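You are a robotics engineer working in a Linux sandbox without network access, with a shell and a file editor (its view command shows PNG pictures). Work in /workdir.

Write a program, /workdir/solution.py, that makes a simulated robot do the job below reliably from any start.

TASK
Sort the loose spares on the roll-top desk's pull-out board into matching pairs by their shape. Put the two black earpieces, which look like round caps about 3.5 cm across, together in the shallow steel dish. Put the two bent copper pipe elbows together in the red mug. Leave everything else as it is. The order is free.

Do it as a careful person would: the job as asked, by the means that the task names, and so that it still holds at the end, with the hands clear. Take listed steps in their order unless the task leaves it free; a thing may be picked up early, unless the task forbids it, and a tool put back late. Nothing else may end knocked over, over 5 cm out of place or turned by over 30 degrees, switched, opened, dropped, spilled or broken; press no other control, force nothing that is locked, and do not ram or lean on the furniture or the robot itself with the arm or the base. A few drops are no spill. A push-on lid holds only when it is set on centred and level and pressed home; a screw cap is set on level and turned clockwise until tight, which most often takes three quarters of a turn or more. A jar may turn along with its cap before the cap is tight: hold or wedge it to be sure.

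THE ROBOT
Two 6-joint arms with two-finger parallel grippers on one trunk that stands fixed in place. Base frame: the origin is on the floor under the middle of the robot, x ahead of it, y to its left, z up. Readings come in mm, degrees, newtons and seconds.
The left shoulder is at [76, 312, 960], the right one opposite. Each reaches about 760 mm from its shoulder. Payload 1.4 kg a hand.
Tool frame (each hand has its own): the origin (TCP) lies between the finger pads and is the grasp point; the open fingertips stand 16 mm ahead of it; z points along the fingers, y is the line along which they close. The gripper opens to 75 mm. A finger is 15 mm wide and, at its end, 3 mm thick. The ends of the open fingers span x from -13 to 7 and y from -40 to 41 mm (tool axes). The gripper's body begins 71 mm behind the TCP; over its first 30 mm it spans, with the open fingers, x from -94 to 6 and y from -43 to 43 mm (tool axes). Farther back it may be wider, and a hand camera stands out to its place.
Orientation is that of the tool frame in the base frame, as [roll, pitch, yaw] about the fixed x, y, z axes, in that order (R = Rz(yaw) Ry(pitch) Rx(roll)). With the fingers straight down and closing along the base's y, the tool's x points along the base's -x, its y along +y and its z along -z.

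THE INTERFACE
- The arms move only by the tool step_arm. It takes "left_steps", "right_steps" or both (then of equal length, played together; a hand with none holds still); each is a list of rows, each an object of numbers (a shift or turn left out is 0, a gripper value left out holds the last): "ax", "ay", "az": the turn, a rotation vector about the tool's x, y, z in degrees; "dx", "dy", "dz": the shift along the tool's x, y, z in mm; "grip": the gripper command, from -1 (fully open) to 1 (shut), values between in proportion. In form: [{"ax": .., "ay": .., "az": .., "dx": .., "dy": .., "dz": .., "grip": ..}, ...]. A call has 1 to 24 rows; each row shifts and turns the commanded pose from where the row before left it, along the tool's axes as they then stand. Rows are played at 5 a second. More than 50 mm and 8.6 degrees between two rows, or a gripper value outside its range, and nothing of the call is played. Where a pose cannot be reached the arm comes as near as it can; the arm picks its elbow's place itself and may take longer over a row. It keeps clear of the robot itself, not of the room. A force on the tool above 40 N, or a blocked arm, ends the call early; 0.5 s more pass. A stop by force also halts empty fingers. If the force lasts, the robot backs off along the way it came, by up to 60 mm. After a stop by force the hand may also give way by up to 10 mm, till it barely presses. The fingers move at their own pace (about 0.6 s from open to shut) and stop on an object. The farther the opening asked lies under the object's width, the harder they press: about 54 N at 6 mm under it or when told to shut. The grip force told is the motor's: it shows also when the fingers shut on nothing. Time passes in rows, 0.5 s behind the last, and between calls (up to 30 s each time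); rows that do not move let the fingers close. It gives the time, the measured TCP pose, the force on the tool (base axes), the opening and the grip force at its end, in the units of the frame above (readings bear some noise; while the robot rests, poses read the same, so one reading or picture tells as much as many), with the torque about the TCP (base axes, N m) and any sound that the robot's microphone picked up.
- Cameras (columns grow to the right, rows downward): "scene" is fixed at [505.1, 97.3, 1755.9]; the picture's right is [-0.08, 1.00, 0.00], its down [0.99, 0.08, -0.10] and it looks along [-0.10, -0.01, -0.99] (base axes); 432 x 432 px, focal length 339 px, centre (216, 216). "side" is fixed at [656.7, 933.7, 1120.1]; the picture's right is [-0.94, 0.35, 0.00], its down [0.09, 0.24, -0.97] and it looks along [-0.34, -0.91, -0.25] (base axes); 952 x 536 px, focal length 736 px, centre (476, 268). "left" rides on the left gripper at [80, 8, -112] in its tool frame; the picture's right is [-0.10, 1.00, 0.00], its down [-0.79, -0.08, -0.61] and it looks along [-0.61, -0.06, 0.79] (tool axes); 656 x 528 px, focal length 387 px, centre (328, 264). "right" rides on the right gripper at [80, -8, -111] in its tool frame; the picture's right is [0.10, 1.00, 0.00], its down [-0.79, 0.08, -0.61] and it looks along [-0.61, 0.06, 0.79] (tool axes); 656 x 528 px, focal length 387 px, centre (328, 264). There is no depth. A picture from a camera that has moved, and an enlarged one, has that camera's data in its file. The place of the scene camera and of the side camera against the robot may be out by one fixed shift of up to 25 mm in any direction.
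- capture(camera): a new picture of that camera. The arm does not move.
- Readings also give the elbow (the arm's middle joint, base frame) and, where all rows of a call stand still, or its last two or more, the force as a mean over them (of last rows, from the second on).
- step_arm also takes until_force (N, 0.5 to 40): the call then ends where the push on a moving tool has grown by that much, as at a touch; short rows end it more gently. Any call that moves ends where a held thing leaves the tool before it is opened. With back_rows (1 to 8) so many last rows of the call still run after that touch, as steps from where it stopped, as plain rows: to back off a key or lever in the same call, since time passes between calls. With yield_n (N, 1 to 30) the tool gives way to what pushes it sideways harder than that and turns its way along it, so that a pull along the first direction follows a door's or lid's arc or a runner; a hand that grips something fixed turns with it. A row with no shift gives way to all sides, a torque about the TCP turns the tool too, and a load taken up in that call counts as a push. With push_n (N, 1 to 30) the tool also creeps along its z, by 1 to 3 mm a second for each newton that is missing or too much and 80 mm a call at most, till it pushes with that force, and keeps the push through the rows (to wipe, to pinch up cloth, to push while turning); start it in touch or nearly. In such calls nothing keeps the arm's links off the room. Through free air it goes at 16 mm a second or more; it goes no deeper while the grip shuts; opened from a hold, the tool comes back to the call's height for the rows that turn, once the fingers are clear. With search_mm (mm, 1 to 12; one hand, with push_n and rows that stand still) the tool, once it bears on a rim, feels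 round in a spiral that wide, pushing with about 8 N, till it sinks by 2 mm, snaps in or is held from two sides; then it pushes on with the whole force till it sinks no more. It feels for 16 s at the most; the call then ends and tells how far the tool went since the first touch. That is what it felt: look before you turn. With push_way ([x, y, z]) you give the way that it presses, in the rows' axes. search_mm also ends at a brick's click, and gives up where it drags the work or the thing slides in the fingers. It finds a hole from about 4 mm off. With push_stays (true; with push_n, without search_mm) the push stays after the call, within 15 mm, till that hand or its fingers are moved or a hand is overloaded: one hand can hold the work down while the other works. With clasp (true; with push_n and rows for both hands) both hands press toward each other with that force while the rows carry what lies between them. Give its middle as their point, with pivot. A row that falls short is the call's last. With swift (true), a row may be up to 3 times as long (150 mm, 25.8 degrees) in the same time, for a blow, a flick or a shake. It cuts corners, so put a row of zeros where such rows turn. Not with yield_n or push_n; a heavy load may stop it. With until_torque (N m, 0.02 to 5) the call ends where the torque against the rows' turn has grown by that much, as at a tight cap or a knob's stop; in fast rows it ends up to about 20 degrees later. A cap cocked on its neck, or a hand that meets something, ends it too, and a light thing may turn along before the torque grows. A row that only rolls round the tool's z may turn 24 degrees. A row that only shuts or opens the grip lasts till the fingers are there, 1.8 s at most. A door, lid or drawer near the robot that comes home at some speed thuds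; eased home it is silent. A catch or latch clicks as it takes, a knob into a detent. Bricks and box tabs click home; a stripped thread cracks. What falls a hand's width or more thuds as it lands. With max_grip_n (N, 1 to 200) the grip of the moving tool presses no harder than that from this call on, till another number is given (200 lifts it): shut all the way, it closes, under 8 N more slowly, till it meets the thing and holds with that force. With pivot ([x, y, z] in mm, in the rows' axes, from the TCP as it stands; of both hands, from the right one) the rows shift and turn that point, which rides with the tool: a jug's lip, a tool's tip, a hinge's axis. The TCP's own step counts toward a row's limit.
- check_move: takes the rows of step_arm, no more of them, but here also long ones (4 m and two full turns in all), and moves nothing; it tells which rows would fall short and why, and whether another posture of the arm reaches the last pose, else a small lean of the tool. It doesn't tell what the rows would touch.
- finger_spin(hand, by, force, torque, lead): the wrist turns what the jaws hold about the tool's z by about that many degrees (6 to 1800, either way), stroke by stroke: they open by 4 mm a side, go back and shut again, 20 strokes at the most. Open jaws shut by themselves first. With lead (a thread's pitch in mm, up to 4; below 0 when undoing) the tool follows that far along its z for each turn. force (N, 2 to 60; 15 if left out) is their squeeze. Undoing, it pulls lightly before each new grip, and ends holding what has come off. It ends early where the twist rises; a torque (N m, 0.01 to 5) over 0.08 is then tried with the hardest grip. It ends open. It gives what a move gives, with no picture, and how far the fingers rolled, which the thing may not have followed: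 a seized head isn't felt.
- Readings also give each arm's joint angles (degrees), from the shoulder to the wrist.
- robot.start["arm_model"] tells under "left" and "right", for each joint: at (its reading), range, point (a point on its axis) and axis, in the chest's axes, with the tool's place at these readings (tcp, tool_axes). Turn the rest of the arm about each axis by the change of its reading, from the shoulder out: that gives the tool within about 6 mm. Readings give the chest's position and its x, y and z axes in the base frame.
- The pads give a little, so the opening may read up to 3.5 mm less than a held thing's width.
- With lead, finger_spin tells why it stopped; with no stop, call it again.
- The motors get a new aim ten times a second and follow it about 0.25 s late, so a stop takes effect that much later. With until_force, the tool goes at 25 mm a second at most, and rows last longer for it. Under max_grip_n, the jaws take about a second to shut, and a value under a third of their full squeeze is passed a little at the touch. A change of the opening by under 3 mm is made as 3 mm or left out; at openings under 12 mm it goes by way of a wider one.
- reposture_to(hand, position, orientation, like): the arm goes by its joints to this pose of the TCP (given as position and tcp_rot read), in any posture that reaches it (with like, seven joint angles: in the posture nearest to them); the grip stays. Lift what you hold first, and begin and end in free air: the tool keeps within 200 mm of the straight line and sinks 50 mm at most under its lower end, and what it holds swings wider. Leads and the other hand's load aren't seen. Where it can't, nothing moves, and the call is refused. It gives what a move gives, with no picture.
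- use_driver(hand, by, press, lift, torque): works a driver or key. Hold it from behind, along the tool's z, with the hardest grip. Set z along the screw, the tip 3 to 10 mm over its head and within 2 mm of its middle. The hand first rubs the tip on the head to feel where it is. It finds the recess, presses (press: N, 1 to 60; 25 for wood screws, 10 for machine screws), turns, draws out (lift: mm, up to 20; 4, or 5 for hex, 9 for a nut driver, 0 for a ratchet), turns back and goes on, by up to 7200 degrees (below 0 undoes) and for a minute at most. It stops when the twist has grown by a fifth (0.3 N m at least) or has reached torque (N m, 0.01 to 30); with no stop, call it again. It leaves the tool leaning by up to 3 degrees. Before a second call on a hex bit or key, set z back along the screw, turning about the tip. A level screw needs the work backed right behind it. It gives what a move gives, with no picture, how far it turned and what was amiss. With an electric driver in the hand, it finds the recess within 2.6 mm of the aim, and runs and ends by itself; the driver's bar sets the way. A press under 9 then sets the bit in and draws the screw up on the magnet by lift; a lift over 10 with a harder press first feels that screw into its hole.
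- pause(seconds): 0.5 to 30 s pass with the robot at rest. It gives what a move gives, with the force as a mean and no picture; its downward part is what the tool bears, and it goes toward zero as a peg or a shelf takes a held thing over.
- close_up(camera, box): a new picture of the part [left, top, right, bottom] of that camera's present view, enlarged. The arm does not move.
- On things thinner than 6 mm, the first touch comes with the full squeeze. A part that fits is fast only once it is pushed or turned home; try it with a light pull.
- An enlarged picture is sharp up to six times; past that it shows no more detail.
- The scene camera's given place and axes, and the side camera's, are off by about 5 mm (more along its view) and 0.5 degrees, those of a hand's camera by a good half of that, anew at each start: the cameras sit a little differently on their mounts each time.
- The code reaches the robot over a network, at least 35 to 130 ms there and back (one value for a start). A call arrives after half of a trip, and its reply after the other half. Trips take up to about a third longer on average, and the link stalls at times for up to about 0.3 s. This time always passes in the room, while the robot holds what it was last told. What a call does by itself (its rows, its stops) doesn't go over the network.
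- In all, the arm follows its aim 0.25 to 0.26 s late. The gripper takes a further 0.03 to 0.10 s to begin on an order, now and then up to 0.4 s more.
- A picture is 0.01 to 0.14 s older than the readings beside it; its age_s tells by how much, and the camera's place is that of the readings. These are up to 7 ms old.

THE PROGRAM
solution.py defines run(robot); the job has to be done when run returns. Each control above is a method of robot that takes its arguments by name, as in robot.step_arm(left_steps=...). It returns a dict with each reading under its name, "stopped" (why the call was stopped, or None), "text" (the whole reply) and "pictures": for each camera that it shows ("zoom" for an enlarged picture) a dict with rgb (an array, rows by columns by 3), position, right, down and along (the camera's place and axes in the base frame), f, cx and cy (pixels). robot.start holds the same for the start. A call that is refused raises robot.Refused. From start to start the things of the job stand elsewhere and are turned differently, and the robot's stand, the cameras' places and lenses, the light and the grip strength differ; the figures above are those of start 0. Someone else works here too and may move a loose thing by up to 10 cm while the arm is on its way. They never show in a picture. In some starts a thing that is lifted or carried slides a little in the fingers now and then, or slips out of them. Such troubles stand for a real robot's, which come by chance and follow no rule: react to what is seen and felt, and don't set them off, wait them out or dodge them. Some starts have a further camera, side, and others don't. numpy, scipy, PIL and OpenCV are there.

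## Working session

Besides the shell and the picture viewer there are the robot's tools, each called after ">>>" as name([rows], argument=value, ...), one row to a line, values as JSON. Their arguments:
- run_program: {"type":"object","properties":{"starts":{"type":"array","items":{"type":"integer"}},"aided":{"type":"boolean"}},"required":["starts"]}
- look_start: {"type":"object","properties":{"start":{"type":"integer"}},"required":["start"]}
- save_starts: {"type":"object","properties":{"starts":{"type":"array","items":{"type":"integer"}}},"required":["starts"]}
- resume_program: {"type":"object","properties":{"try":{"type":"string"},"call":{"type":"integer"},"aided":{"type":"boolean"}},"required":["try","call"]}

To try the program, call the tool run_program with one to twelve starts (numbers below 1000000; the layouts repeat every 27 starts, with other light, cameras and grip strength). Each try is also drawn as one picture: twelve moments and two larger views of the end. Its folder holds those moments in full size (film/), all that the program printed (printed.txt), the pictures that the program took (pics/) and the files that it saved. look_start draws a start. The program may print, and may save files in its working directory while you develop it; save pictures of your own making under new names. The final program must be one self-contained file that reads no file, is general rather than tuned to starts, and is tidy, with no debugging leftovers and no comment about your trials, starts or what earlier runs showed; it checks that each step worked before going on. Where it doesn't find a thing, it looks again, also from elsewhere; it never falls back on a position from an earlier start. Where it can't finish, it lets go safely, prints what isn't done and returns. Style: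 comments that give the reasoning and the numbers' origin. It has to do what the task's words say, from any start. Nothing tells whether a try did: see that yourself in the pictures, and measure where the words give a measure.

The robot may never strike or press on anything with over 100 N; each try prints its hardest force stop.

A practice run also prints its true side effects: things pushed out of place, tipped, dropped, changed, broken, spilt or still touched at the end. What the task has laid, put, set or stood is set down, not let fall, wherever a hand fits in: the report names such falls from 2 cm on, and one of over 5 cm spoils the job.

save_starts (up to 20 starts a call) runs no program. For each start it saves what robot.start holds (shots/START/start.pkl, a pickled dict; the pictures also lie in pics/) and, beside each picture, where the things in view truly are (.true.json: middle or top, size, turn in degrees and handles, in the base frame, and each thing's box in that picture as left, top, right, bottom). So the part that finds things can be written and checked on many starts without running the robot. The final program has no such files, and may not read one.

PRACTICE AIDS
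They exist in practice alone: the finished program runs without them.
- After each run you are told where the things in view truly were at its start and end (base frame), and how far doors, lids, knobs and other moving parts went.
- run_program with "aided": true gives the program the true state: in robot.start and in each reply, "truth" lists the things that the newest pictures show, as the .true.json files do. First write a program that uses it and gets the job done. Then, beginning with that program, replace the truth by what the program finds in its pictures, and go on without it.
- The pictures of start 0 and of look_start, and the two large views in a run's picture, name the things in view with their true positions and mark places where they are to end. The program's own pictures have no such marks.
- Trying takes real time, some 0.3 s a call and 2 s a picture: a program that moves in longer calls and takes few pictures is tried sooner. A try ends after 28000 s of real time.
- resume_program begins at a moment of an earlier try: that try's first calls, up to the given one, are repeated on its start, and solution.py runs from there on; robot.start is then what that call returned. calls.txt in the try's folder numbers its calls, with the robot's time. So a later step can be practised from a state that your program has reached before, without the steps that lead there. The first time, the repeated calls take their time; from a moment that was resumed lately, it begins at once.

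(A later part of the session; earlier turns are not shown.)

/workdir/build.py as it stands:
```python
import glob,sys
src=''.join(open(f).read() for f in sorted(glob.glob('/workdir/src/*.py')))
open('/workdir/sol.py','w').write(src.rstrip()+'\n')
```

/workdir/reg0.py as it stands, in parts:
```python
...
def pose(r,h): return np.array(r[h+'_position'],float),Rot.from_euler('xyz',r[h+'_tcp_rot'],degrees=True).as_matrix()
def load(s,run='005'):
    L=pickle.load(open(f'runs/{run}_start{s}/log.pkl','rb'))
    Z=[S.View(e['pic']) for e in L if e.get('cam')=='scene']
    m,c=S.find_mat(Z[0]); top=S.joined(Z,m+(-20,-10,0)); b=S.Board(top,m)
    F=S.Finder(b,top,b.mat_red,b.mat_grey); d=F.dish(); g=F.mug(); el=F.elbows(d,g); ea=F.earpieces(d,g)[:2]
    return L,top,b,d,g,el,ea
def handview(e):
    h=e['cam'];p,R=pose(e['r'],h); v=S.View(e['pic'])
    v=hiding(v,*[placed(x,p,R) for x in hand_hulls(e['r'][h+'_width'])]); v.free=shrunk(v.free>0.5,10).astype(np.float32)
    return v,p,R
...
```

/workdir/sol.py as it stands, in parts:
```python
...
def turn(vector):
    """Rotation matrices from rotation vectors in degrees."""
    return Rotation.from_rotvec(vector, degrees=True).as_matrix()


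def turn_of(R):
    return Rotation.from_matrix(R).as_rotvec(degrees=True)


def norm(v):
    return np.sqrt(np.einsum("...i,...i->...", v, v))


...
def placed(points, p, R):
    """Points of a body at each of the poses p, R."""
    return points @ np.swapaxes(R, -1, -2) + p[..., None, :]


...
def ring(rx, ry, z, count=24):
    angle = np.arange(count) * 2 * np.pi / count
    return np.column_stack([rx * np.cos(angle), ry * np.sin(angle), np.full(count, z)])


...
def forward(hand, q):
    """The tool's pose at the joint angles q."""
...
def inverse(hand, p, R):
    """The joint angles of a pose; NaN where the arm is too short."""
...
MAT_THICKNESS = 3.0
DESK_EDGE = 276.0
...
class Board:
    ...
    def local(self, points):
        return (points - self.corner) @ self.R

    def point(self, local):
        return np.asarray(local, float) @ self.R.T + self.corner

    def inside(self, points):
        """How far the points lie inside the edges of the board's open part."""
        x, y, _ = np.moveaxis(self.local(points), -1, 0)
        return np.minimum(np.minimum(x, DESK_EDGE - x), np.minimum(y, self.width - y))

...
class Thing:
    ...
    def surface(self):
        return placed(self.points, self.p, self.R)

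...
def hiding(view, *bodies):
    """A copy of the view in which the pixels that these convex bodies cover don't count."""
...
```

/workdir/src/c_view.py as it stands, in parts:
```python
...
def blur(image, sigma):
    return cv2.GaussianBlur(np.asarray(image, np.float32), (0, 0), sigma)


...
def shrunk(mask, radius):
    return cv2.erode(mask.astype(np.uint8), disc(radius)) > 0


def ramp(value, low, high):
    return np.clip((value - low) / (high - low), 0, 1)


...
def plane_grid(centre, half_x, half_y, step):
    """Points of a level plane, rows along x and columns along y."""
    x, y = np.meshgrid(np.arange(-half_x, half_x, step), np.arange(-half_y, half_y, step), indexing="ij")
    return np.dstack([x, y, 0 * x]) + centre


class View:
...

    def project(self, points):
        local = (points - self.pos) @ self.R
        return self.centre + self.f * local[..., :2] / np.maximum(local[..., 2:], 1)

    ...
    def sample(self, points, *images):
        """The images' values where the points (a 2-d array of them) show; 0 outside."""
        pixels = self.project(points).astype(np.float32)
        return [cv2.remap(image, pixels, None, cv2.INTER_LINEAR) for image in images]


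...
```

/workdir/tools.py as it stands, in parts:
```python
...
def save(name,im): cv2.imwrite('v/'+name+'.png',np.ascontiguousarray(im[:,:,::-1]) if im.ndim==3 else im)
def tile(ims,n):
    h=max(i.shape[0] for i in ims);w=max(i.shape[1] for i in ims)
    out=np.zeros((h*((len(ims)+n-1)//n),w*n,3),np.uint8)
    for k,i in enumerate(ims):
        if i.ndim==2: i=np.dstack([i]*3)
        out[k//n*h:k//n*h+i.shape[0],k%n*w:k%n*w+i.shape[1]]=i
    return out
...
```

View /workdir/v/a.png

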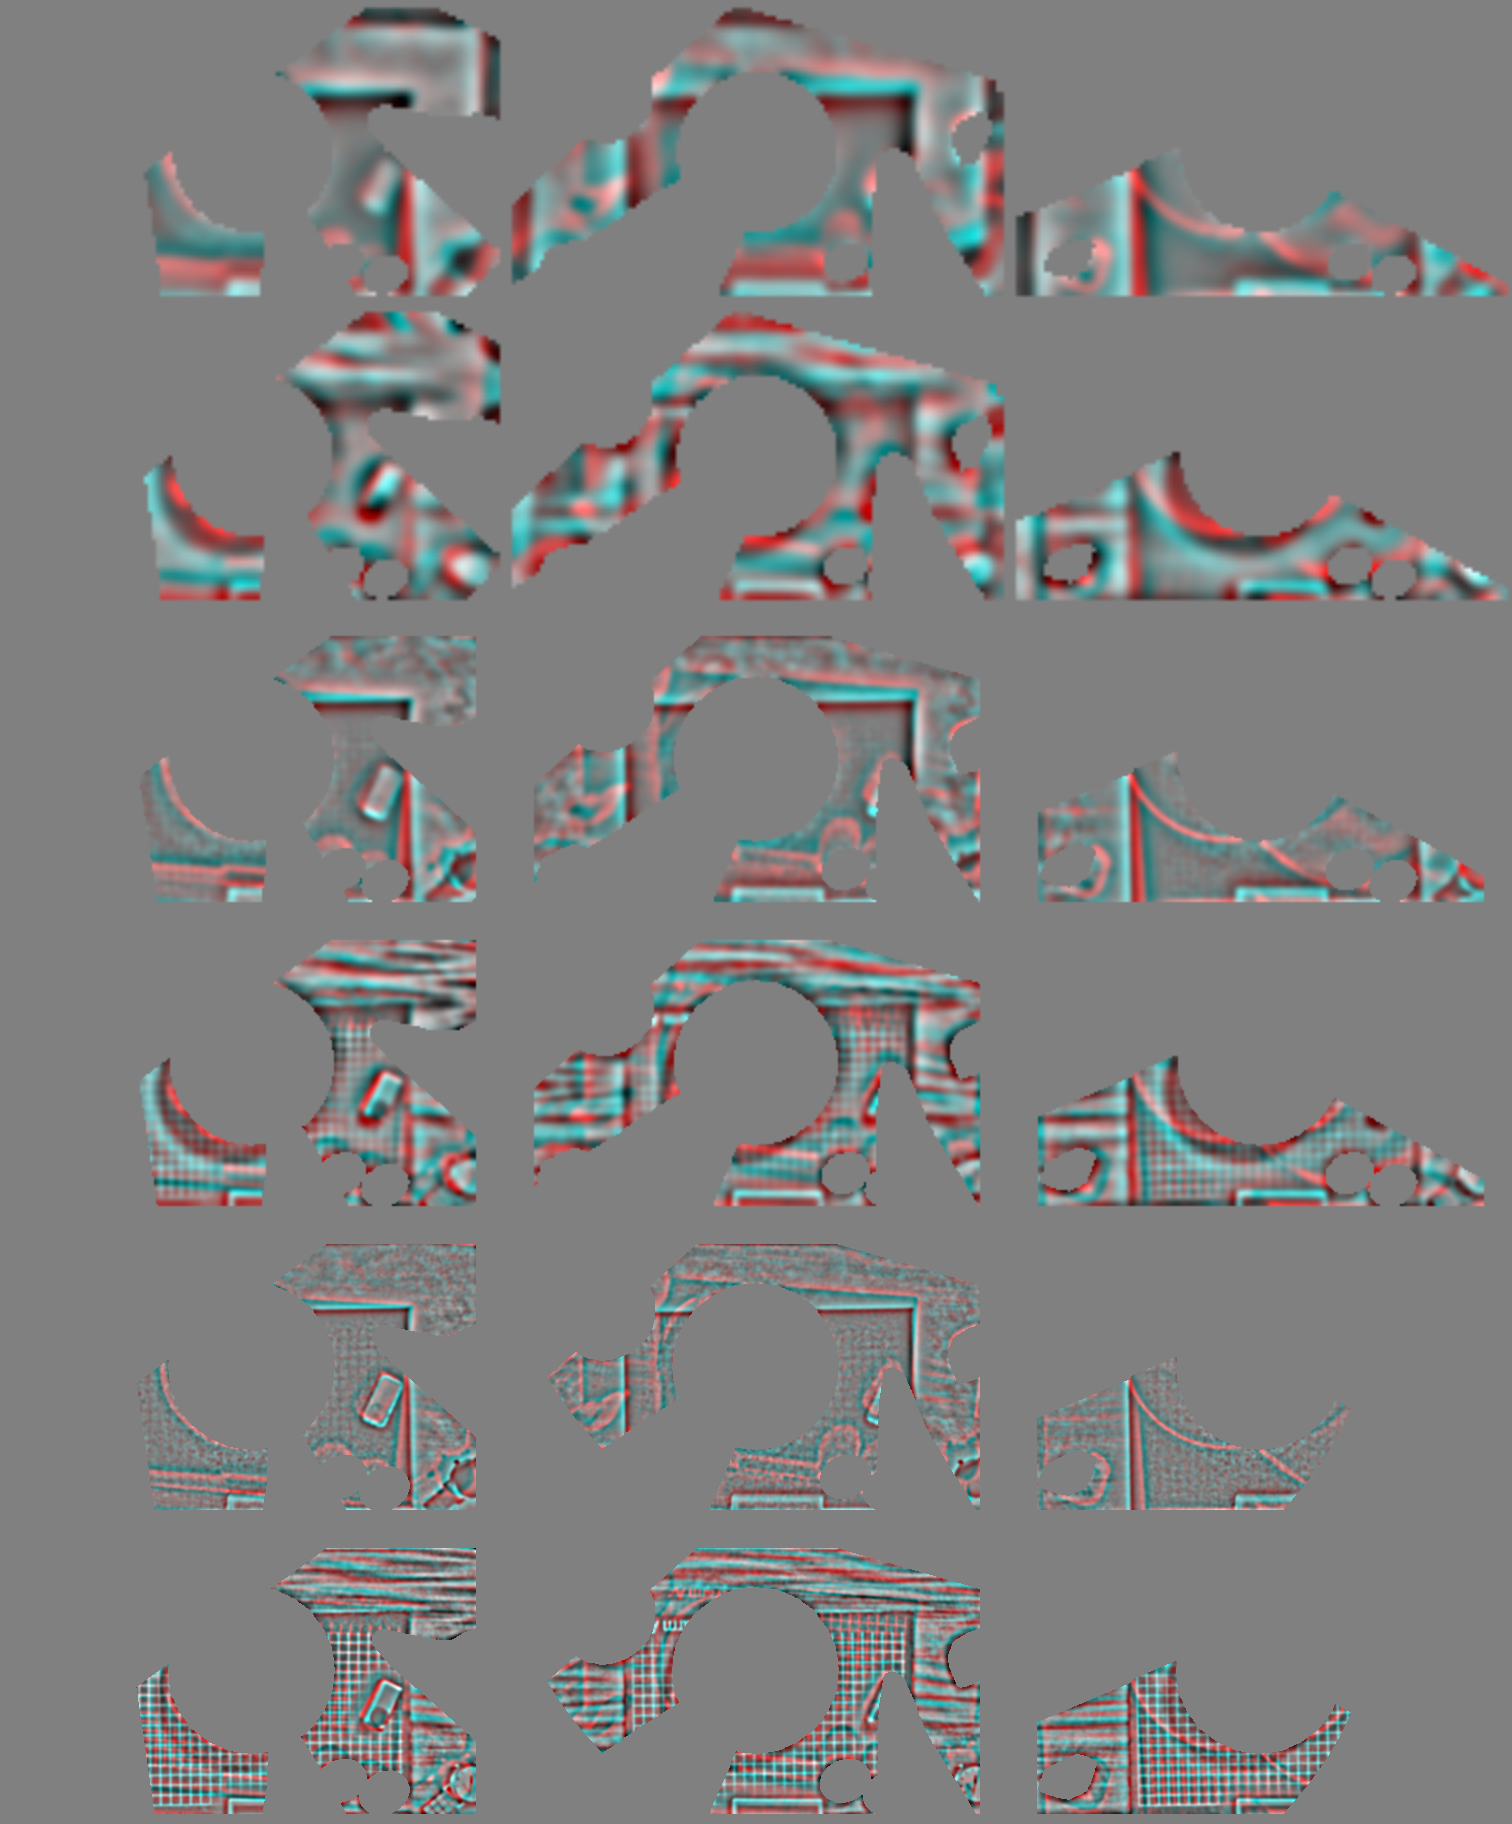

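```bash
cd /workdir && cat > src/g_chart.py <<'E'
# ---------------------------------------------------------------- where the hand really is

def textures(images, weight, sigma):
    """The images' detail of about sigma pixels, at even contrast, from the weighted pixels alone."""
    weight = weight[..., None]

    def smooth(values, width):
        return blur(values * weight, width) / (blur(weight, width)[..., None] + 1e-3)

    images = images - (images * weight).sum((0, 1)) / (weight.sum() + 1e-3)
    detail = smooth(images, sigma) - smooth(images, 3 * sigma)
    # Detail under about 1 % is the camera's grain and is not raised.
    return detail / np.sqrt(smooth(detail ** 2, 4 * sigma) + 0.012 ** 2)


class Chart:
    """The bare board as the scene camera shows it, to lay hand pictures over."""

    # From coarse to fine: the grid's step and the size of the detail, in mm.
    LEVELS = ((5.0, 5.0), (2.5, 2.6), (1.2, 1.2))

    def __init__(self, board, top, bodies):
        self.board, self.bodies, self.levels = board, bodies, []
        top = hiding(top, *bodies)
        for step, size in self.LEVELS:
            points = board.point(plane_grid(np.array([128, board.width / 2, 0]), 152, 252, step))
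            red, = top.sample(points, top.red)
            points[..., 2] += MAT_THICKNESS * ramp(blur(red, 2 / step) - board.mat_red, 0.3, 0.15)
            colours, free = top.sample(points, blur(np.dstack([top.red, top.grey]), step / 1.5), top.free)
            # The floor beside the board counts only at the coarsest level, where the edges matter most.
            within = (board.inside(points) > (-20 if step > 3 else 3)) & (board.local(points)[..., 0] < DESK_EDGE - 6)
            self.levels.append((points, colours, shrunk(free > 0.99, 3 / step) & within))

    def refine(self, view, pivot, level, x, information, rounds):
        """Gauss-Newton steps on the camera's shift and turn x. Returns the score, x and its weight."""
        step, size = self.LEVELS[level]
        points, colours, valid = self.levels[level]
        image = blur(np.dstack([view.red, view.grey]), 0.5 * step)
        for i in range(rounds):
            moved = view.moved(pivot, x)
            if i % 4 == 0:
                sight = points - moved.pos
                sharp = norm(sight) ** 2 / view.f / np.abs(sight[..., 2]) < 2 * size
                free, = hiding(moved, *self.bodies).sample(points, view.free)
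                used = shrunk(free > 0.99, 2) & sharp & valid
                if used.sum() * step ** 2 < 2000:
                    return -1.0, x, 0 * information
                rows, columns = (slice(k.min(), k.max() + 1) for k in np.nonzero(used))
                used, near = used[rows, columns], points[rows, columns]
            own, free = moved.sample(near, image, view.free)
            weight = (used * free).astype(np.float32)
            both = textures(np.dstack([own, colours[rows, columns]]), weight, size / step)
            own, charted = both[..., :2], both[..., 2:]
            slope = np.stack(np.gradient(own + charted, 2 * step, axis=(0, 1)), -1)[used] @ self.board.R[:, :2].T
            # A move of the camera slides what a pixel shows along its line of sight back onto the board.
            sight = (near[used] - moved.pos)[:, None]
            slope[..., 2] = -(slope * sight).sum(-1) / sight[..., 2]
            J = np.concatenate([slope, np.radians(np.cross(near[used][:, None] - pivot - x[:3], slope))], -1).reshape(-1, 6)
            # Patches that don't match (glare, shadows, things that were moved) count less.
            unlike = blur((own - charted) ** 2 * weight[..., None], 4 * size / step) / (blur(weight, 4 * size / step)[..., None] + 1e-3)
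            trust = (weight[..., None] / (0.3 + unlike) ** 2)[used].reshape(-1, 1) * (step / size) ** 2 / 100
            H = J.T @ (J * trust)
            x = x + np.linalg.solve(H + information, 1.5 * (J * trust).T @ (own - charted)[used].ravel() - information @ x)
        score = ((own * charted).sum(-1) * weight).sum() / (weight.sum() + 3000 / step ** 2)
        return float(score), x, H

    def register(self, view, pivot, covariance):
        """The camera's shift and turn about the pivot that lay its picture best over the chart."""
        information = np.linalg.inv(covariance)
        spread = np.linalg.cholesky(covariance)
        guesses = [np.zeros(6)] + list(np.random.default_rng(0).normal(size=(23, 6)) @ spread.T)
        for level, rounds, kept in ((0, 10, 4), (1, 8, 2), (2, 8, 1)):
            fits = sorted((self.refine(view, pivot, level, x, information, rounds) for x in guesses),
                          key=lambda fit: 0.005 * fit[1] @ information @ fit[1] - fit[0])
            guesses = []
            for _, x, _ in fits:
                if len(guesses) < kept and all(norm((x - other) * (1, 1, 1, 3, 3, 3)) > 3 for other in guesses):
                    guesses.append(x)
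        return fits[0]
E
python3 - <<'E'
import re
s=open('/workdir/src/c_view.py').read()
s=s.replace('''    def project(self, points):''','''    def moved(self, pivot, x):
        """A copy whose camera is turned by x[3:] about the pivot and shifted by x[:3]."""
        view = copy.copy(self)
        view.pos, view.R = pivot + x[:3] + turn(x[3:]) @ (self.pos - pivot), turn(x[3:]) @ self.R
        return view

    def project(self, points):''')
open('/workdir/src/c_view.py','w').write(s)
E
sed -i 's/free, = hiding(moved, \*self.bodies).sample(points, view.free)/free, = moved.sample(points, hiding(moved, *self.bodies).free)/' src/g_chart.py
cat > reg1.py <<'E'
from reg0 import *
import sys
s=int(sys.argv[1])
L,top,b,d,g,el,ea=load(s)
ch=Chart(b,top,[t.surface() for t in [d,g]+el+ea]+[placed(g.handle,g.p,g.R)])
E=[e for e in L if e.get('cam') in('left','right')]
out=[]
for i,e in enumerate(E):
    v,p,R=handview(e);t0=time.time()
    sc,x,H=ch.register(v,p,np.diag([12,12,12,3,3,3.])**2)
    sd=np.sqrt(np.diag(np.linalg.inv(H+np.eye(6)*1e-3)))
    print(i,e['cam'][0],'%.2f'%sc,x,sd,'%.1fs'%(time.time()-t0),np.array(e['r'][e['cam']+'_joint angles'])[[0,1,3,4,5,6]].round().astype(int))
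    out.append((sc,x,H))
pickle.dump(out,open(f'/tmp/reg{s}.pkl','wb'))
E
python3 build.py && (OMP_NUM_THREADS=1 python3 reg1.py 7 > /tmp/o7 & OMP_NUM_THREADS=1 python3 reg1.py 2; wait; cat /tmp/o7)
```

```text
0 l 0.68 [ 4.6 -6.9 11.7 -1.2 -3.4  4.2] [0.4 1.2 1.1 0.1 0.1 0.1] 2.0s [23  3 92 86 90 23]
1 r 0.67 [ 11.7 -10.4   8.3  -2.9  -0.   -0.6] [0.5 1.3 1.3 0.2 0.2 0.1] 2.1s [43 15 78 87 89 43]
2 l 0.49 [ 4.5 -6.   6.5  0.8 -2.6  4.2] [0.4 0.5 0.4 0.2 0.2 0.1] 1.4s [20 63 36 81 90 62]
3 l 0.64 [ 2.6 -4.4 14.4 -2.3 -2.4  3.9] [0.3 0.4 0.4 0.1 0.1 0.1] 1.9s [ 31  46  70  54  91 103]
4 l 0.77 [ 2.8 -5.7 10.6 -1.4 -3.1  3.9] [0.2 0.4 0.3 0.1 0.1 0.1] 2.0s [26 53 56 69 90 57]
5 l 0.45 [ 6.7 -7.1 17.6 -0.7 -1.8  3.6] [0.3 0.3 0.4 0.1 0.1 0.1] 1.8s [ 16  36  93  35  93 -35]
6 l 0.66 [ 4.2 -3.7 13.9 -2.5 -3.1  3.9] [0.2 0.3 0.3 0.1 0.1 0.1] 2.3s [24 36 87 43 95 14]
7 l 0.70 [ 5.4 -3.2 12.2 -0.3 -3.7  3.8] [0.4 0.5 0.3 0.2 0.2 0.1] 1.1s [ 9 50 65 68 91 81]
8 l 0.42 [14.5 -6.  10.1 -0.6  0.6  4.9] [1.3 1.1 1.  0.3 0.6 0.4] 1.1s [ 21  49  69  31 100  26]
9 l 0.72 [ 3.2 -2.9 14.6 -2.2 -1.8  3.7] [0.2 0.3 0.3 0.1 0.1 0.1] 2.3s [29 39 83 39 83 49]
10 l 0.59 [ 3.4 -4.7 12.5 -1.8 -3.6  3.9] [0.6 0.2 0.3 0.1 0.2 0.1] 1.8s [ 19  54  51  72  90 -72]
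11 l 0.39 [ 9.7 -6.6 15.5 -0.9  0.2  4.4] [0.7 0.6 0.9 0.2 0.4 0.2] 1.3s [21 43 82 23 98 17]
12 l 0.54 [ 0.2 -1.2 10.6 -2.1 -2.9  4. ] [0.4 0.5 0.4 0.1 0.1 0.1] 2.3s [27 66 29 72 86 -7]
13 l 0.08 [10.9 -4.4  7.8 -0.2  3.5  1.4] [1.5 1.8 0.9 0.3 0.5 0.4] 1.8s [ 28  39  92  10 103  54]
14 l 0.40 [ 7.2 -9.7 17.7 -0.5 -0.5  3.2] [0.4 0.6 0.7 0.2 0.3 0.2] 2.4s [ 21  34  96  21  94 -19]
15 l 0.42 [ 7.9 -7.3 20.3 -1.  -1.6  3. ] [0.5 0.7 0.9 0.2 0.3 0.2] 1.5s [ 11  30  98  26 100   8]
16 l 0.39 [ 7.3 -6.2 23.  -1.3  0.7  2.7] [0.4 0.5 0.7 0.2 0.1 0.1] 1.8s [ 20  20 120  -2  81 -50]
17 l 0.64 [-0.7 -1.8 21.  -3.5 -1.6  2.7] [0.2 0.4 0.4 0.1 0.1 0.1] 2.0s [ 27  22 122  -6  87  88]
18 r 0.29 [-0.5 14.5  1.2 -0.6 -1.6 -1.3] [1.  1.1 1.  0.3 0.3 0.2] 1.8s [ 23  31  82  56  92 -41]
19 r 0.69 [ 7.3 -4.   6.4 -1.6  2.  -0.9] [0.7 0.3 0.6 0.1 0.2 0.1] 1.2s [ 22  41  75  37  94 -77]
20 r 0.74 [ 7.7 -4.5  7.5 -1.9  1.9 -0.8] [0.6 0.4 0.6 0.1 0.2 0.1] 2.0s [ 21  41  70  53  89 -72]
21 r 0.69 [ 5.3 -4.8  4.4 -1.5  1.8 -1.1] [1.2 1.4 1.7 0.5 0.6 0.3] 0.8s [ 9 51 53 56 87 50]
22 r 0.66 [ 7.1 -8.   3.7 -1.4  1.9 -1.4] [0.7 0.6 1.1 0.2 0.3 0.2] 1.2s [16 33 90 20 87  0]
23 r 0.66 [ 7.1 -7.5  7.1 -1.5  1.8 -1.2] [0.6 0.4 0.8 0.1 0.2 0.1] 1.3s [17 49 57 47 92 -6]
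24 r 0.63 [  6.9 -10.    6.1  -2.4   1.1  -0.9] [0.5 0.7 0.9 0.2 0.3 0.1] 1.6s [24 58 39 72 93 56]
25 r 0.74 [ 8.8 -7.8  7.2 -2.2  1.3 -1.1] [0.6 0.7 0.7 0.3 0.3 0.1] 2.1s [ 30  50  58  58  96 -68]
26 r 0.53 [11.3 -8.2  9.5 -2.7  0.8 -0.8] [0.6 0.3 0.4 0.1 0.2 0.1] 2.3s [ 36  50  51  78  90 -73]
27 r 0.48 [ 8.2 -7.1  5.  -2.2  1.6 -0.9] [0.5 0.2 0.4 0.1 0.1 0.1] 2.1s [ 27  46  63  47  83 -38]
28 r 0.36 [ 11.7 -10.4   0.2  -2.6   1.6  -1.3] [0.7 0.5 0.5 0.2 0.2 0.2] 1.5s [ 41  62  48  26  82 -47]
29 r 0.67 [ 8.  -7.3  4.6 -1.7  1.7 -1. ] [0.3 0.5 0.4 0.1 0.1 0.1] 1.8s [ 22  19 108  20  87 -16]
30 r -1.00 [-1.  -6.4  1.8 -1.2  0.  -0.3] [31.6 31.6 31.6 31.6 31.6 31.6] 0.3s [ 15  26 104   7 102  63]
31 r 0.40 [ 11.9 -11.2   1.7  -2.8   1.4  -1.4] [0.6 0.5 0.4 0.2 0.2 0.2] 1.4s [ 42  65  39  38  83 -48]
32 r 0.42 [16.8 -6.8 -5.6 -1.1  3.7 -0.9] [1.1 0.6 0.8 0.3 0.3 0.2] 1.4s [ 42  64  49  28  97 -62]
33 r 0.56 [ 8.8 -6.7  1.7 -2.3  1.8 -1.1] [0.4 0.2 0.3 0.1 0.2 0.1] 2.1s [ 34  51  76  14  94 -91]
0 l 0.68 [ 5.8  1.7 15.2  1.9 -0.1 -0.3] [0.5 1.7 1.5 0.2 0.2 0.1] 1.9s [23  3 92 85 90 23]
1 r 0.74 [ 1.3  7.  16.1 -2.4 -0.6 -2.1] [1.2 3.  2.6 0.3 0.3 0.3] 1.6s [40  8 87 85 90 39]
2 l 0.40 [ 4.  -2.1 11.7  2.4  2.6  0.2] [0.6 0.5 0.5 0.2 0.2 0.2] 1.4s [ 10  40  86  14  88 -30]
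3 l 0.52 [ 1.1  0.7 10.4  1.6  1.6  0.3] [0.4 0.4 0.4 0.1 0.2 0.1] 2.1s [  8  23 114   8  80 -98]
4 l 0.55 [ 4.3 -1.  16.8  2.8  1.2 -0.7] [0.4 0.4 0.5 0.2 0.2 0.1] 1.4s [ 11  51  58  72  90 -87]
5 l 0.60 [ 5.5 -3.7 11.6  2.7  1.5  0.2] [0.4 0.5 0.4 0.2 0.2 0.1] 1.3s [10 36 87 34 91 67]
6 l 0.34 [3.7 5.1 7.3 0.6 1.1 0.4] [0.6 0.8 0.7 0.2 0.2 0.1] 1.3s [ 32  45  70  36  87 -47]
7 l 0.64 [ 1.5 -2.1 11.7  1.3  0.9  0.1] [0.4 0.4 0.6 0.1 0.1 0.1] 1.3s [ 13  22 112   7 102  14]
8 l 0.56 [ 3.8 -1.8  9.3  1.2  0.9  0.5] [0.9 0.7 0.6 0.3 0.4 0.2] 1.0s [ 9 46 80 10 83 68]
9 l 0.59 [3.7 3.1 9.3 1.7 0.5 0.6] [0.2 0.3 0.2 0.1 0.1 0.1] 1.8s [24 39 90 14 83 33]
10 l 0.68 [11.3  2.7  7.4 -1.2  4.2  0.8] [3.3 3.5 1.2 1.6 1.6 0.5] 0.5s [-3 61 50 31 75 71]
11 l 0.57 [ 2.1  2.3 13.5  1.7  1.6  0. ] [0.4 0.4 0.5 0.2 0.2 0.1] 1.3s [ 11  40  83  39  89 -92]
12 l 0.65 [ 3.3  1.7 16.3  1.6  1.1 -0.4] [0.4 0.6 0.5 0.2 0.2 0.1] 1.1s [ 14  45  71  59  92 -60]
13 l 0.58 [ 3.3  1.4 11.4  1.7  0.7  0.3] [0.3 0.3 0.5 0.1 0.2 0.1] 1.6s [16 57 53 45 83 18]
14 l 0.34 [ 4.9 12.7  2.7 -0.4  2.5 -0. ] [0.3 0.5 0.6 0.2 0.2 0.1] 1.9s [ 19  32 100  11  80 -57]
15 l 0.47 [ 1.8 -1.7 14.   1.5  1.2 -0.3] [0.4 0.3 0.3 0.1 0.2 0.1] 1.9s [ 12  54  57  55  92 -60]
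16 l 0.65 [8.4 0.3 9.8 3.9 1.8 0.2] [0.3 0.4 0.6 0.1 0.2 0.1] 2.0s [23 43 79 43 91 92]
17 l 0.49 [11.1 -5.1  4.9  3.9  3.9  1.7] [1.3 0.9 0.8 0.3 0.6 0.4] 1.0s [14 57 56 28 94 39]
18 r 0.59 [-1.7 -1.  14.3 -1.7  0.  -1.9] [0.3 0.4 0.4 0.1 0.1 0. ] 2.5s [ 20  58  38  76  93 -34]
19 r 0.58 [-1.   0.9 11.9 -1.1  0.  -2.1] [0.3 0.4 0.5 0.1 0.1 0.1] 2.1s [27 43 67 48 97 17]
20 r 0.26 [ 1.9 -2.9  3.7 -0.1  0.2 -1. ] [ 5.6  7.4 10.   1.3  1.4  1.7] 1.0s [12 34 86 27 78 17]
21 r 0.63 [-1.7  0.4 13.1 -1.3  0.7 -2.2] [0.5 0.7 0.6 0.2 0.2 0.1] 1.7s [ 14  40  72  49  87 -10]
22 r 0.69 [-1.1 -1.2 10.2 -0.6  0.7 -2.4] [0.4 0.4 0.6 0.1 0.2 0.1] 1.7s [ 26  29  97  14  91 -23]
23 r 0.22 [-3.1  6.8  0.5 -4.1 -0.3 -0. ] [2.3 5.4 4.8 1.1 1.2 1.4] 0.9s [19 46 67 29 88  3]
24 r 0.26 [ 0.2  1.6  1.5  0.3  2.  -3. ] [2.9 1.1 2.6 0.6 0.4 0.6] 1.2s [25 57 50 30 83 -7]
25 r 0.32 [-1.6  3.5  9.5 -0.5  0.4 -1.9] [2.  3.3 2.2 0.6 0.5 0.8] 0.6s [16 43 72 33 94 30]
26 r 0.39 [ 1.   0.4  1.8  0.1  1.6 -2.5] [0.5 0.5 0.6 0.2 0.2 0.1] 1.8s [ 25  38  83  19  84 -40]
27 r 0.51 [ 0.3 10.6 18.3 -3.1  2.4 -2.3] [1.2 1.9 2.3 0.4 0.6 0.4] 0.9s [ 8 51 53 54 82 43]
28 r 0.58 [-0.2 -2.7 13.6 -1.5 -0.2 -2.1] [0.4 0.3 0.5 0.1 0.1 0. ] 2.1s [ 33  51  54  62  92 -48]
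29 r 0.73 [-1.9  1.9 12.5 -1.5  0.4 -1.9] [0.4 0.4 0.8 0.1 0.2 0.1] 2.2s [19 39 76 46 89 -5]
30 r 0.44 [-0.7  0.6  9.9 -0.6  0.4 -2.2] [0.6 0.6 0.6 0.1 0.1 0.2] 1.3s [28 35 85 23 96 21]
31 r 0.70 [-3.3  0.4  9.9 -0.4  0.7 -2.1] [0.9 0.6 0.8 0.2 0.3 0.1] 1.1s [ 18  57  46  38  93 -57]
32 r 0.68 [-0.2 -4.  11.3 -1.1  0.8 -2.3] [0.3 0.5 0.4 0.1 0.1 0.1] 2.0s [ 22  26  98  24  80 -53]
33 r 0.64 [-3.3  0.4  9.7 -0.6  0.9 -2.2] [0.7 0.5 0.9 0.1 0.2 0.1] 1.3s [ 13  51  55  38  87 -38]
```

```bash
cd /workdir && OMP_NUM_THREADS=1 python3 reg1.py 11 > /tmp/o11; cat > em.py <<'E'
from reg0 import *
np.set_printoptions(precision=2)
def jac(h,q):
    p,R=forward(h,q); P,RR=forward(h,q+np.eye(6)*0.01)
    return np.column_stack([(P-p),turn_of(RR@R.T)]).T/0.01
def design(h,q,p,R,dirn,parts):
    J=jac(h,q); cols=[];sd=[]
    cols.append(np.eye(6)[:,:3]);sd+=[15]*3
    cols.append(np.eye(6)[:,3:]);sd+=[0.5]*3
    cols.append(J);sd+=[1,1,1,2,2,2]
    M=np.zeros((6,6));M[:3,:3]=R;M[3:,3:]=R;cols.append(M);sd+=[2.5]*3+[0.4]*3
    if 'sag' in parts:
        cols.append(J[:,1:4]*(-J[2,1:4]/5));sd+=[1]*3
    if 'lash' in parts:
        cols.append(J*dirn);sd+=[0.5]*6
    if 'gain' in parts:
        cols.append(J*(q-[20,40,80,40,90,0])/50);sd+=[0.7]*6
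    return np.hstack(cols),np.array(sd)
for s in(2,7,11):
    L=pickle.load(open(f'runs/005_start{s}/log.pkl','rb'));out=pickle.load(open(f'/tmp/reg{s}.pkl','rb'))
    E=[];last={}
    for e in L:
        if e['kind']=='move': last[e['hand']]=e
        if e.get('cam') in('left','right'): E.append((e,last.get(e['cam'])))
    for h in('left','right'):
      for parts in([],['sag'],['sag','lash'],['sag','gain'],['sag','lash','gain']):
        A=[];Y=[];W=[]
        for (e,m),(sc,x,H) in zip(E,out):
            if e['cam']!=h or sc<0.38 or m is None: continue
            p,R=pose(e['r'],h);q=inverse(h,p,R);qc=inverse(h,m['cp'],m['cR'])
            a,sd=design(h,q,p,R,np.tanh((qc-q)/0.2),parts);A.append(a);Y.append(x);W.append(np.linalg.inv(np.linalg.inv(H)+np.diag([1,1,1,.3,.3,.3])**2))
        def fit(idx):
            N=np.diag(1/sd**2)+sum(A[i].T@W[i]@A[i] for i in idx); return np.linalg.solve(N,sum(A[i].T@W[i]@Y[i] for i in idx))
        n=len(A);res=np.array([Y[i]-A[i]@fit([j for j in range(n) if j!=i]) for i in range(n)])
        th=fit(range(n))
        print(s,h[0],n,parts,'LOO mad',1.48*np.median(np.abs(res),0), th[18:] if len(parts)==3 else '')
      print('     shift',th[:6],'joints',th[6:12],'mount',th[12:18])
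E
python3 em.py
```

```text
2 l 15 [] LOO mad [2.45 3.47 1.61 1.45 1.54 0.4 ] 
2 l 15 ['sag'] LOO mad [2.39 3.85 1.81 1.36 1.26 0.4 ] 
2 l 15 ['sag', 'lash'] LOO mad [2.41 4.4  1.9  1.45 1.16 0.28] 
2 l 15 ['sag', 'gain'] LOO mad [3.3  3.45 2.43 1.19 1.44 0.36] 
2 l 15 ['sag', 'lash', 'gain'] LOO mad [3.54 4.37 3.17 1.13 1.32 0.5 ] [ 2.18 -2.07  0.37 -0.34 -0.11  0.02  0.05 -0.01  0.06 -1.    0.68  0.82 -0.9   0.66 -0.01]
     shift [-12.38  10.23  14.33   0.52  -0.15   1.76] joints [ 1.06 -1.24 -1.98 -0.85 -0.12  2.85] mount [-1.14  2.26  2.14  0.21  0.27 -0.16]
2 r 13 [] LOO mad [0.51 1.88 0.89 0.1  0.21 0.26] 
2 r 13 ['sag'] LOO mad [0.49 2.05 1.92 0.12 0.2  0.29] 
2 r 13 ['sag', 'lash'] LOO mad [0.74 1.21 1.57 0.21 0.18 0.1 ] 
2 r 13 ['sag', 'gain'] LOO mad [0.46 1.58 1.3  0.21 0.18 0.25] 
2 r 13 ['sag', 'lash', 'gain'] LOO mad [0.6  1.07 1.37 0.25 0.2  0.1 ] [ 0.07  0.37  0.38 -0.2  -0.11 -0.06  0.   -0.18 -0.13 -0.13  0.73  0.08 -0.06 -0.26  0.06]
     shift [15.56  0.66  5.23 -0.25 -0.11  0.1 ] joints [ 0.05 -0.66 -0.16  2.54  1.36  0.77] mount [-0.7  -2.24 -0.14 -0.11 -0.18  0.07]
7 l 14 [] LOO mad [1.98 2.51 0.87 1.18 0.77 0.26] 
7 l 14 ['sag'] LOO mad [2.07 2.47 0.99 1.12 0.83 0.28] 
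7 l 14 ['sag', 'lash'] LOO mad [2.03 2.97 1.52 1.18 0.72 0.3 ] 
7 l 14 ['sag', 'gain'] LOO mad [2.36 2.41 1.1  1.18 0.82 0.27] 
7 l 14 ['sag', 'lash', 'gain'] LOO mad [1.84 2.76 1.64 1.22 0.73 0.34] [ 0.26  0.28 -0.04 -0.1  -0.14 -0.09 -0.13 -0.06  0.16 -0.26  0.7   0.17  0.09 -0.34 -0.08]
     shift [12.74 -3.97 16.78  0.23  0.13 -0.43] joints [ 0.31 -0.45  0.7   0.75  1.83  0.14] mount [ 0.53 -1.71 -2.4   0.06 -0.4   0.03]
7 r 12 [] LOO mad [0.56 1.64 1.05 0.24 0.16 0.23] 
7 r 12 ['sag'] LOO mad [0.65 1.67 1.76 0.19 0.17 0.23] 
7 r 12 ['sag', 'lash'] LOO mad [0.78 1.26 2.24 0.3  0.3  0.19] 
7 r 12 ['sag', 'gain'] LOO mad [0.65 1.72 1.69 0.25 0.24 0.18] 
7 r 12 ['sag', 'lash', 'gain'] LOO mad [0.78 1.15 2.42 0.36 0.32 0.23] [ 0.78 -0.2   0.22 -0.11 -0.21 -0.11  0.04  0.06 -0.14 -0.11  0.27  0.33  0.02 -0.28 -0.23]
     shift [ 2.09  1.45 14.87  0.05  0.27  0.14] joints [ 0.58 -0.52 -0.7   0.9   2.08  2.01] mount [ 3.3   0.63 -0.67  0.12 -0.15  0.07]
11 l 16 [] LOO mad [2.38 1.71 1.02 0.49 0.7  0.37] 
11 l 16 ['sag'] LOO mad [2.34 1.79 0.83 0.49 0.7  0.34] 
11 l 16 ['sag', 'lash'] LOO mad [2.36 1.18 1.13 0.61 0.9  0.29] 
11 l 16 ['sag', 'gain'] LOO mad [2.72 1.97 1.13 0.63 0.64 0.29] 
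11 l 16 ['sag', 'lash', 'gain'] LOO mad [2.55 1.33 1.42 0.61 0.77 0.34] [ 0.98 -1.38  0.04 -0.17 -0.11 -0.1  -0.15 -0.06 -0.11 -1.01 -0.07  0.41 -0.22 -0.46 -0.02]
     shift [-17.61  11.52  10.69   0.69  -0.08   0.31] joints [-0.18  0.39 -0.97 -0.46 -0.3   4.03] mount [-3.98  2.16  1.72  0.84 -0.2  -0.2 ]
11 r 15 [] LOO mad [0.76 1.47 1.04 0.17 0.29 0.2 ] 
11 r 15 ['sag'] LOO mad [0.78 1.51 0.95 0.13 0.17 0.19] 
11 r 15 ['sag', 'lash'] LOO mad [0.66 1.18 0.58 0.21 0.16 0.1 ] 
11 r 15 ['sag', 'gain'] LOO mad [1.02 1.9  0.88 0.13 0.16 0.19] 
11 r 15 ['sag', 'lash', 'gain'] LOO mad [0.73 1.05 0.39 0.26 0.16 0.06] [-0.33  0.84  0.72 -0.23 -0.04  0.05  0.01 -0.13 -0.06 -0.05 -0.03 -0.7  -0.03 -0.19  0.09]
     shift [11.46  7.83  6.71 -0.37 -0.01 -0.15] joints [ 0.38 -0.19  0.25  3.5   0.94  2.  ] mount [ 0.92 -1.15 -2.51 -0.17  0.03  0.1 ]
```

```bash
cd /workdir && cat > reg2.py <<'E'
from reg0 import *
import sys
s=int(sys.argv[1]); idx=[int(a) for a in sys.argv[2:]]
L,top,b,d,g,el,ea=load(s)
out=pickle.load(open(f'/tmp/reg{s}.pkl','rb'))
E=[e for e in L if e.get('cam') in('left','right')]
ims=[]
P=b.point(plane_grid(np.array([128,b.width/2,2]),152,252,0.8))
for i in idx:
    v,p,R=handview(E[i]); v=v.moved(p,out[i][1])
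    a,f=v.sample(P,v.grey,v.free); c,=top.sample(P,top.grey)
    t=textures(np.dstack([a,c]),f,1.3)
    im=np.clip(t[...,[0,1,1]]*f[...,None]*50+128,0,255).astype(np.uint8).copy()
    cv2.putText(im,'%d %.2f'%(i,out[i][0]),(5,20),0,0.7,(255,255,0))
    ims.append(im)
save('a',tile(ims,3))
E
python3 reg2.py 2 2 3 5 6 8 9 11 14 16
```

```text
(no output)
```

View /workdir/v/a.png

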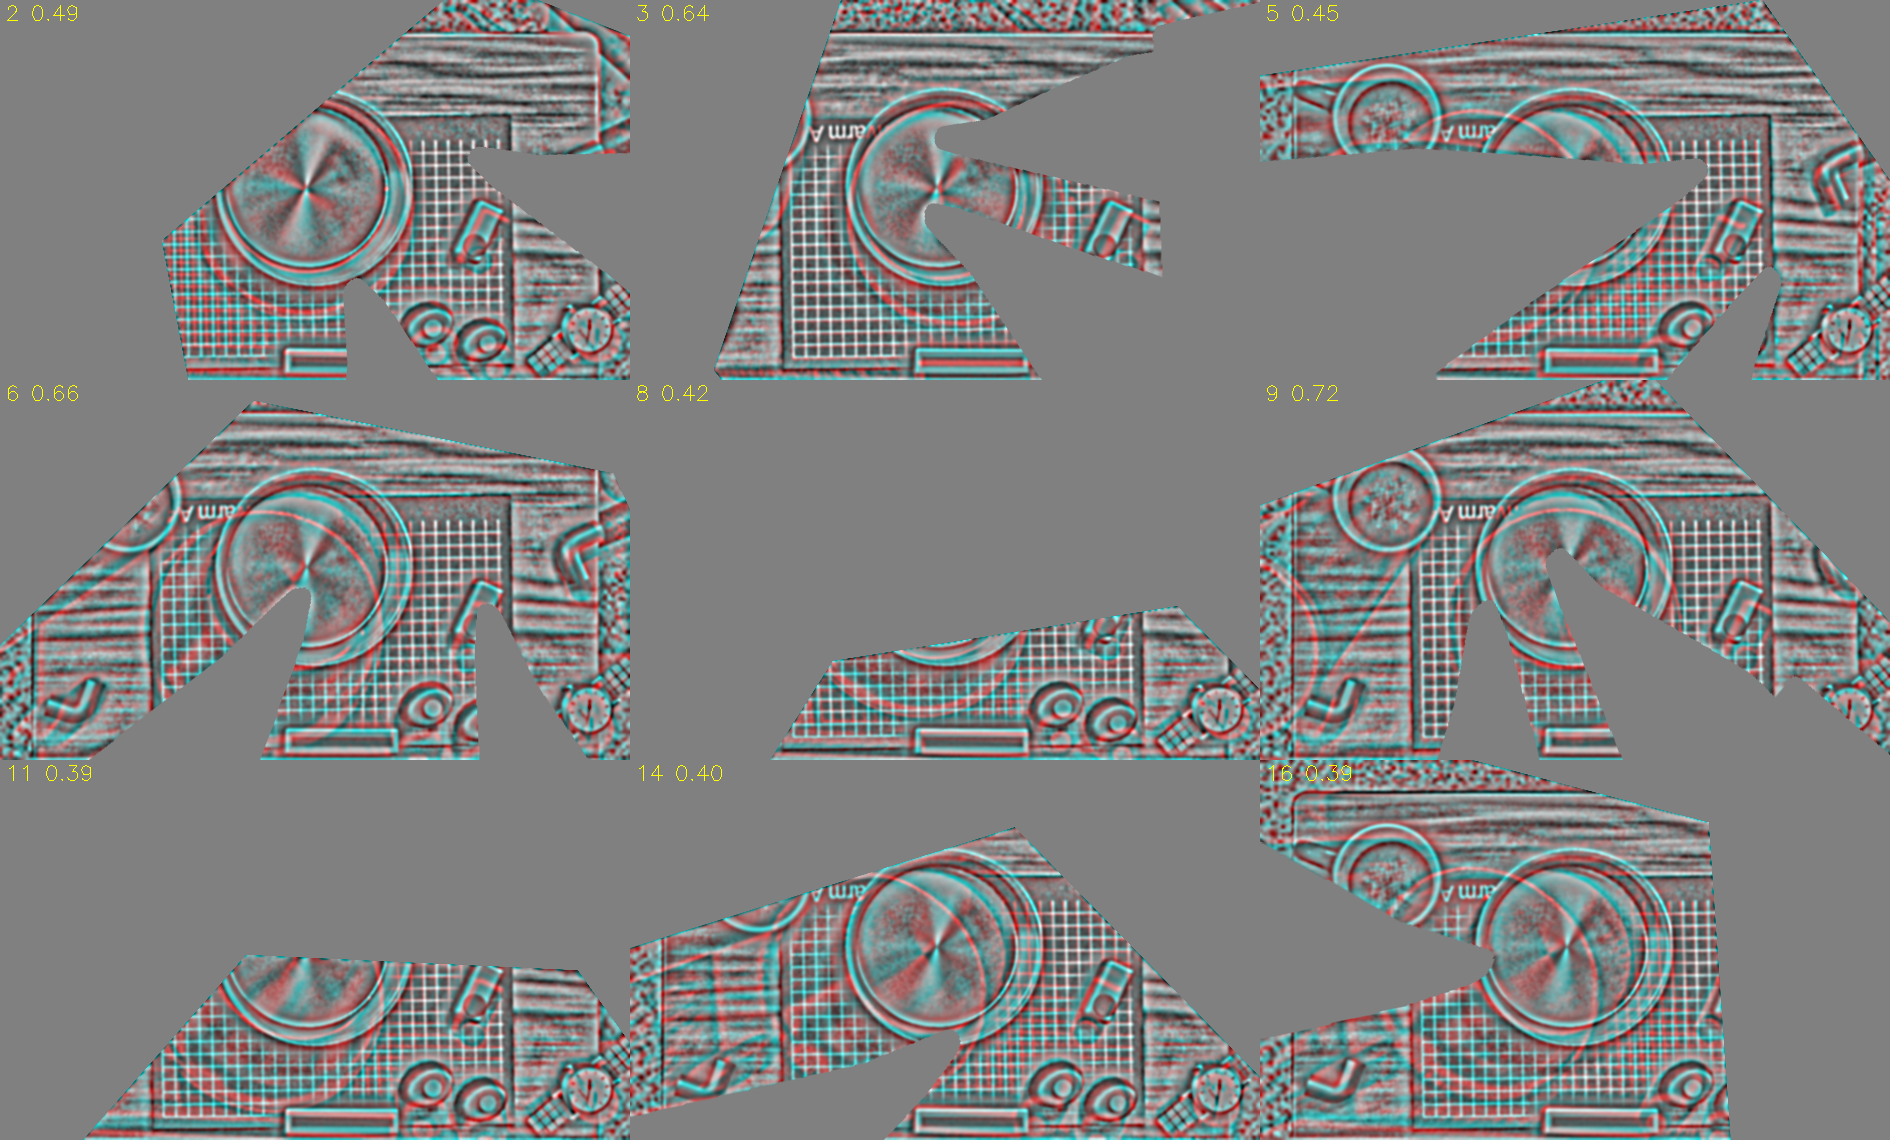

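```bash
cd /workdir && cat > reg3.py <<'E'
from reg0 import *
import sys
s=int(sys.argv[1]); idx=[int(a) for a in sys.argv[2:]]
L,top,b,d,g,el,ea=load(s)
out=pickle.load(open(f'/tmp/reg{s}.pkl','rb'))
E=[e for e in L if e.get('cam') in('left','right')]
D=d.p*[1,1,0]+[0,0,b.z]
cl=[np.concatenate([ring(r1,r2,z) for z in(0,h)])+D+[x,y,0] for x,y,r1,r2,h in((138,28,20,55,15),(35,135,30,25,21),(113,224,30,30,12))]
ch=Chart(b,top,[t.surface() for t in [d,g]+el+ea]+[placed(g.handle,g.p,g.R)]+cl)
ims=[]
P=b.point(plane_grid(np.array([128,b.width/2,2]),152,252,0.8))
I=np.linalg.inv(np.diag([12,12,12,3,3,3.])**2)
for i in idx:
    v,p,R=handview(E[i]); x=out[i][1]; print(i,'%.2f'%out[i][0],x)
    for lv,n in((1,40),(2,20),(2,40)):
        sc,x,H=ch.refine(v,p,lv,x,I,n); print('   ',lv,'%.2f'%sc,x)
    v=v.moved(p,x)
    a,f=v.sample(P,v.grey,v.free); c,=top.sample(P,top.grey)
    t=textures(np.dstack([a,c]),f,1.3)
    im=np.clip(t[...,[0,1,1]]*f[...,None]*50+128,0,255).astype(np.uint8).copy()
    cv2.putText(im,'%d %.2f'%(i,sc),(5,20),0,0.7,(255,255,0))
    ims.append(im)
save('a',tile(ims,3))
E
python3 reg3.py 2 2 3 5 6 8 9 11 14 16
```

```text
2 0.49 [ 4.5 -6.   6.5  0.8 -2.6  4.2]
    1 0.81 [ 2.2 -2.4 10.7 -1.2 -3.3  4.1]
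    2 0.70 [ 2.4 -2.4 10.4 -1.2 -3.2  4.1]
    2 0.70 [ 2.4 -2.4 10.4 -1.2 -3.2  4.1]
3 0.64 [ 2.6 -4.4 14.4 -2.3 -2.4  3.9]
    1 0.84 [ 2.3 -5.5 14.7 -1.9 -2.6  3.9]
    2 0.75 [ 2.7 -4.5 14.5 -2.2 -2.4  3.9]
    2 0.75 [ 2.7 -4.5 14.5 -2.2 -2.4  3.9]
5 0.45 [ 6.7 -7.1 17.6 -0.7 -1.8  3.6]
    1 0.82 [ 4.9 -4.2 15.9 -2.4 -3.   3.4]
    2 0.64 [ 4.4 -4.3 15.1 -2.4 -3.4  3.4]
    2 0.64 [ 4.4 -4.3 15.1 -2.4 -3.4  3.4]
6 0.66 [ 4.2 -3.7 13.9 -2.5 -3.1  3.9]
    1 0.90 [ 4.4 -3.2 13.9 -2.6 -3.   3.8]
    2 0.71 [ 4.2 -3.7 14.  -2.5 -3.1  3.9]
    2 0.71 [ 4.2 -3.7 14.  -2.5 -3.1  3.9]
8 0.42 [14.5 -6.  10.1 -0.6  0.6  4.9]
    1 0.66 [ 9.3 -5.9 10.5 -1.  -1.6  4.3]
    2 0.47 [ 5.  -5.  14.2 -2.1 -2.9  4.2]
    2 0.64 [ 1.6 -2.6 17.  -3.3 -3.1  3.1]
9 0.72 [ 3.2 -2.9 14.6 -2.2 -1.8  3.7]
    1 1.00 [ 3.1 -2.7 15.  -2.2 -1.8  3.6]
    2 0.76 [ 3.2 -2.9 14.6 -2.2 -1.9  3.7]
    2 0.76 [ 3.2 -2.9 14.6 -2.2 -1.9  3.7]
11 0.39 [ 9.7 -6.6 15.5 -0.9  0.2  4.4]
    1 0.76 [ 2.6 -2.5 17.1 -3.2 -3.   3.3]
    2 0.60 [ 2.4 -2.3 17.2 -3.2 -3.   3.2]
    2 0.60 [ 2.4 -2.3 17.2 -3.2 -3.   3.2]
14 0.40 [ 7.2 -9.7 17.7 -0.5 -0.5  3.2]
    1 0.78 [ 2.6 -3.8 18.  -3.4 -2.6  2.9]
    2 0.67 [ 2.2 -4.5 17.6 -3.1 -2.9  3.1]
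    2 0.67 [ 2.2 -4.5 17.6 -3.1 -2.9  3.1]
16 0.39 [ 7.3 -6.2 23.  -1.3  0.7  2.7]
    1 0.61 [ 1.3 -1.2 20.  -3.9 -2.   2.6]
    2 0.55 [ 1.4 -1.  21.2 -3.6 -1.9  2.6]
    2 0.55 [ 1.4 -1.  21.2 -3.6 -1.9  2.6]
```

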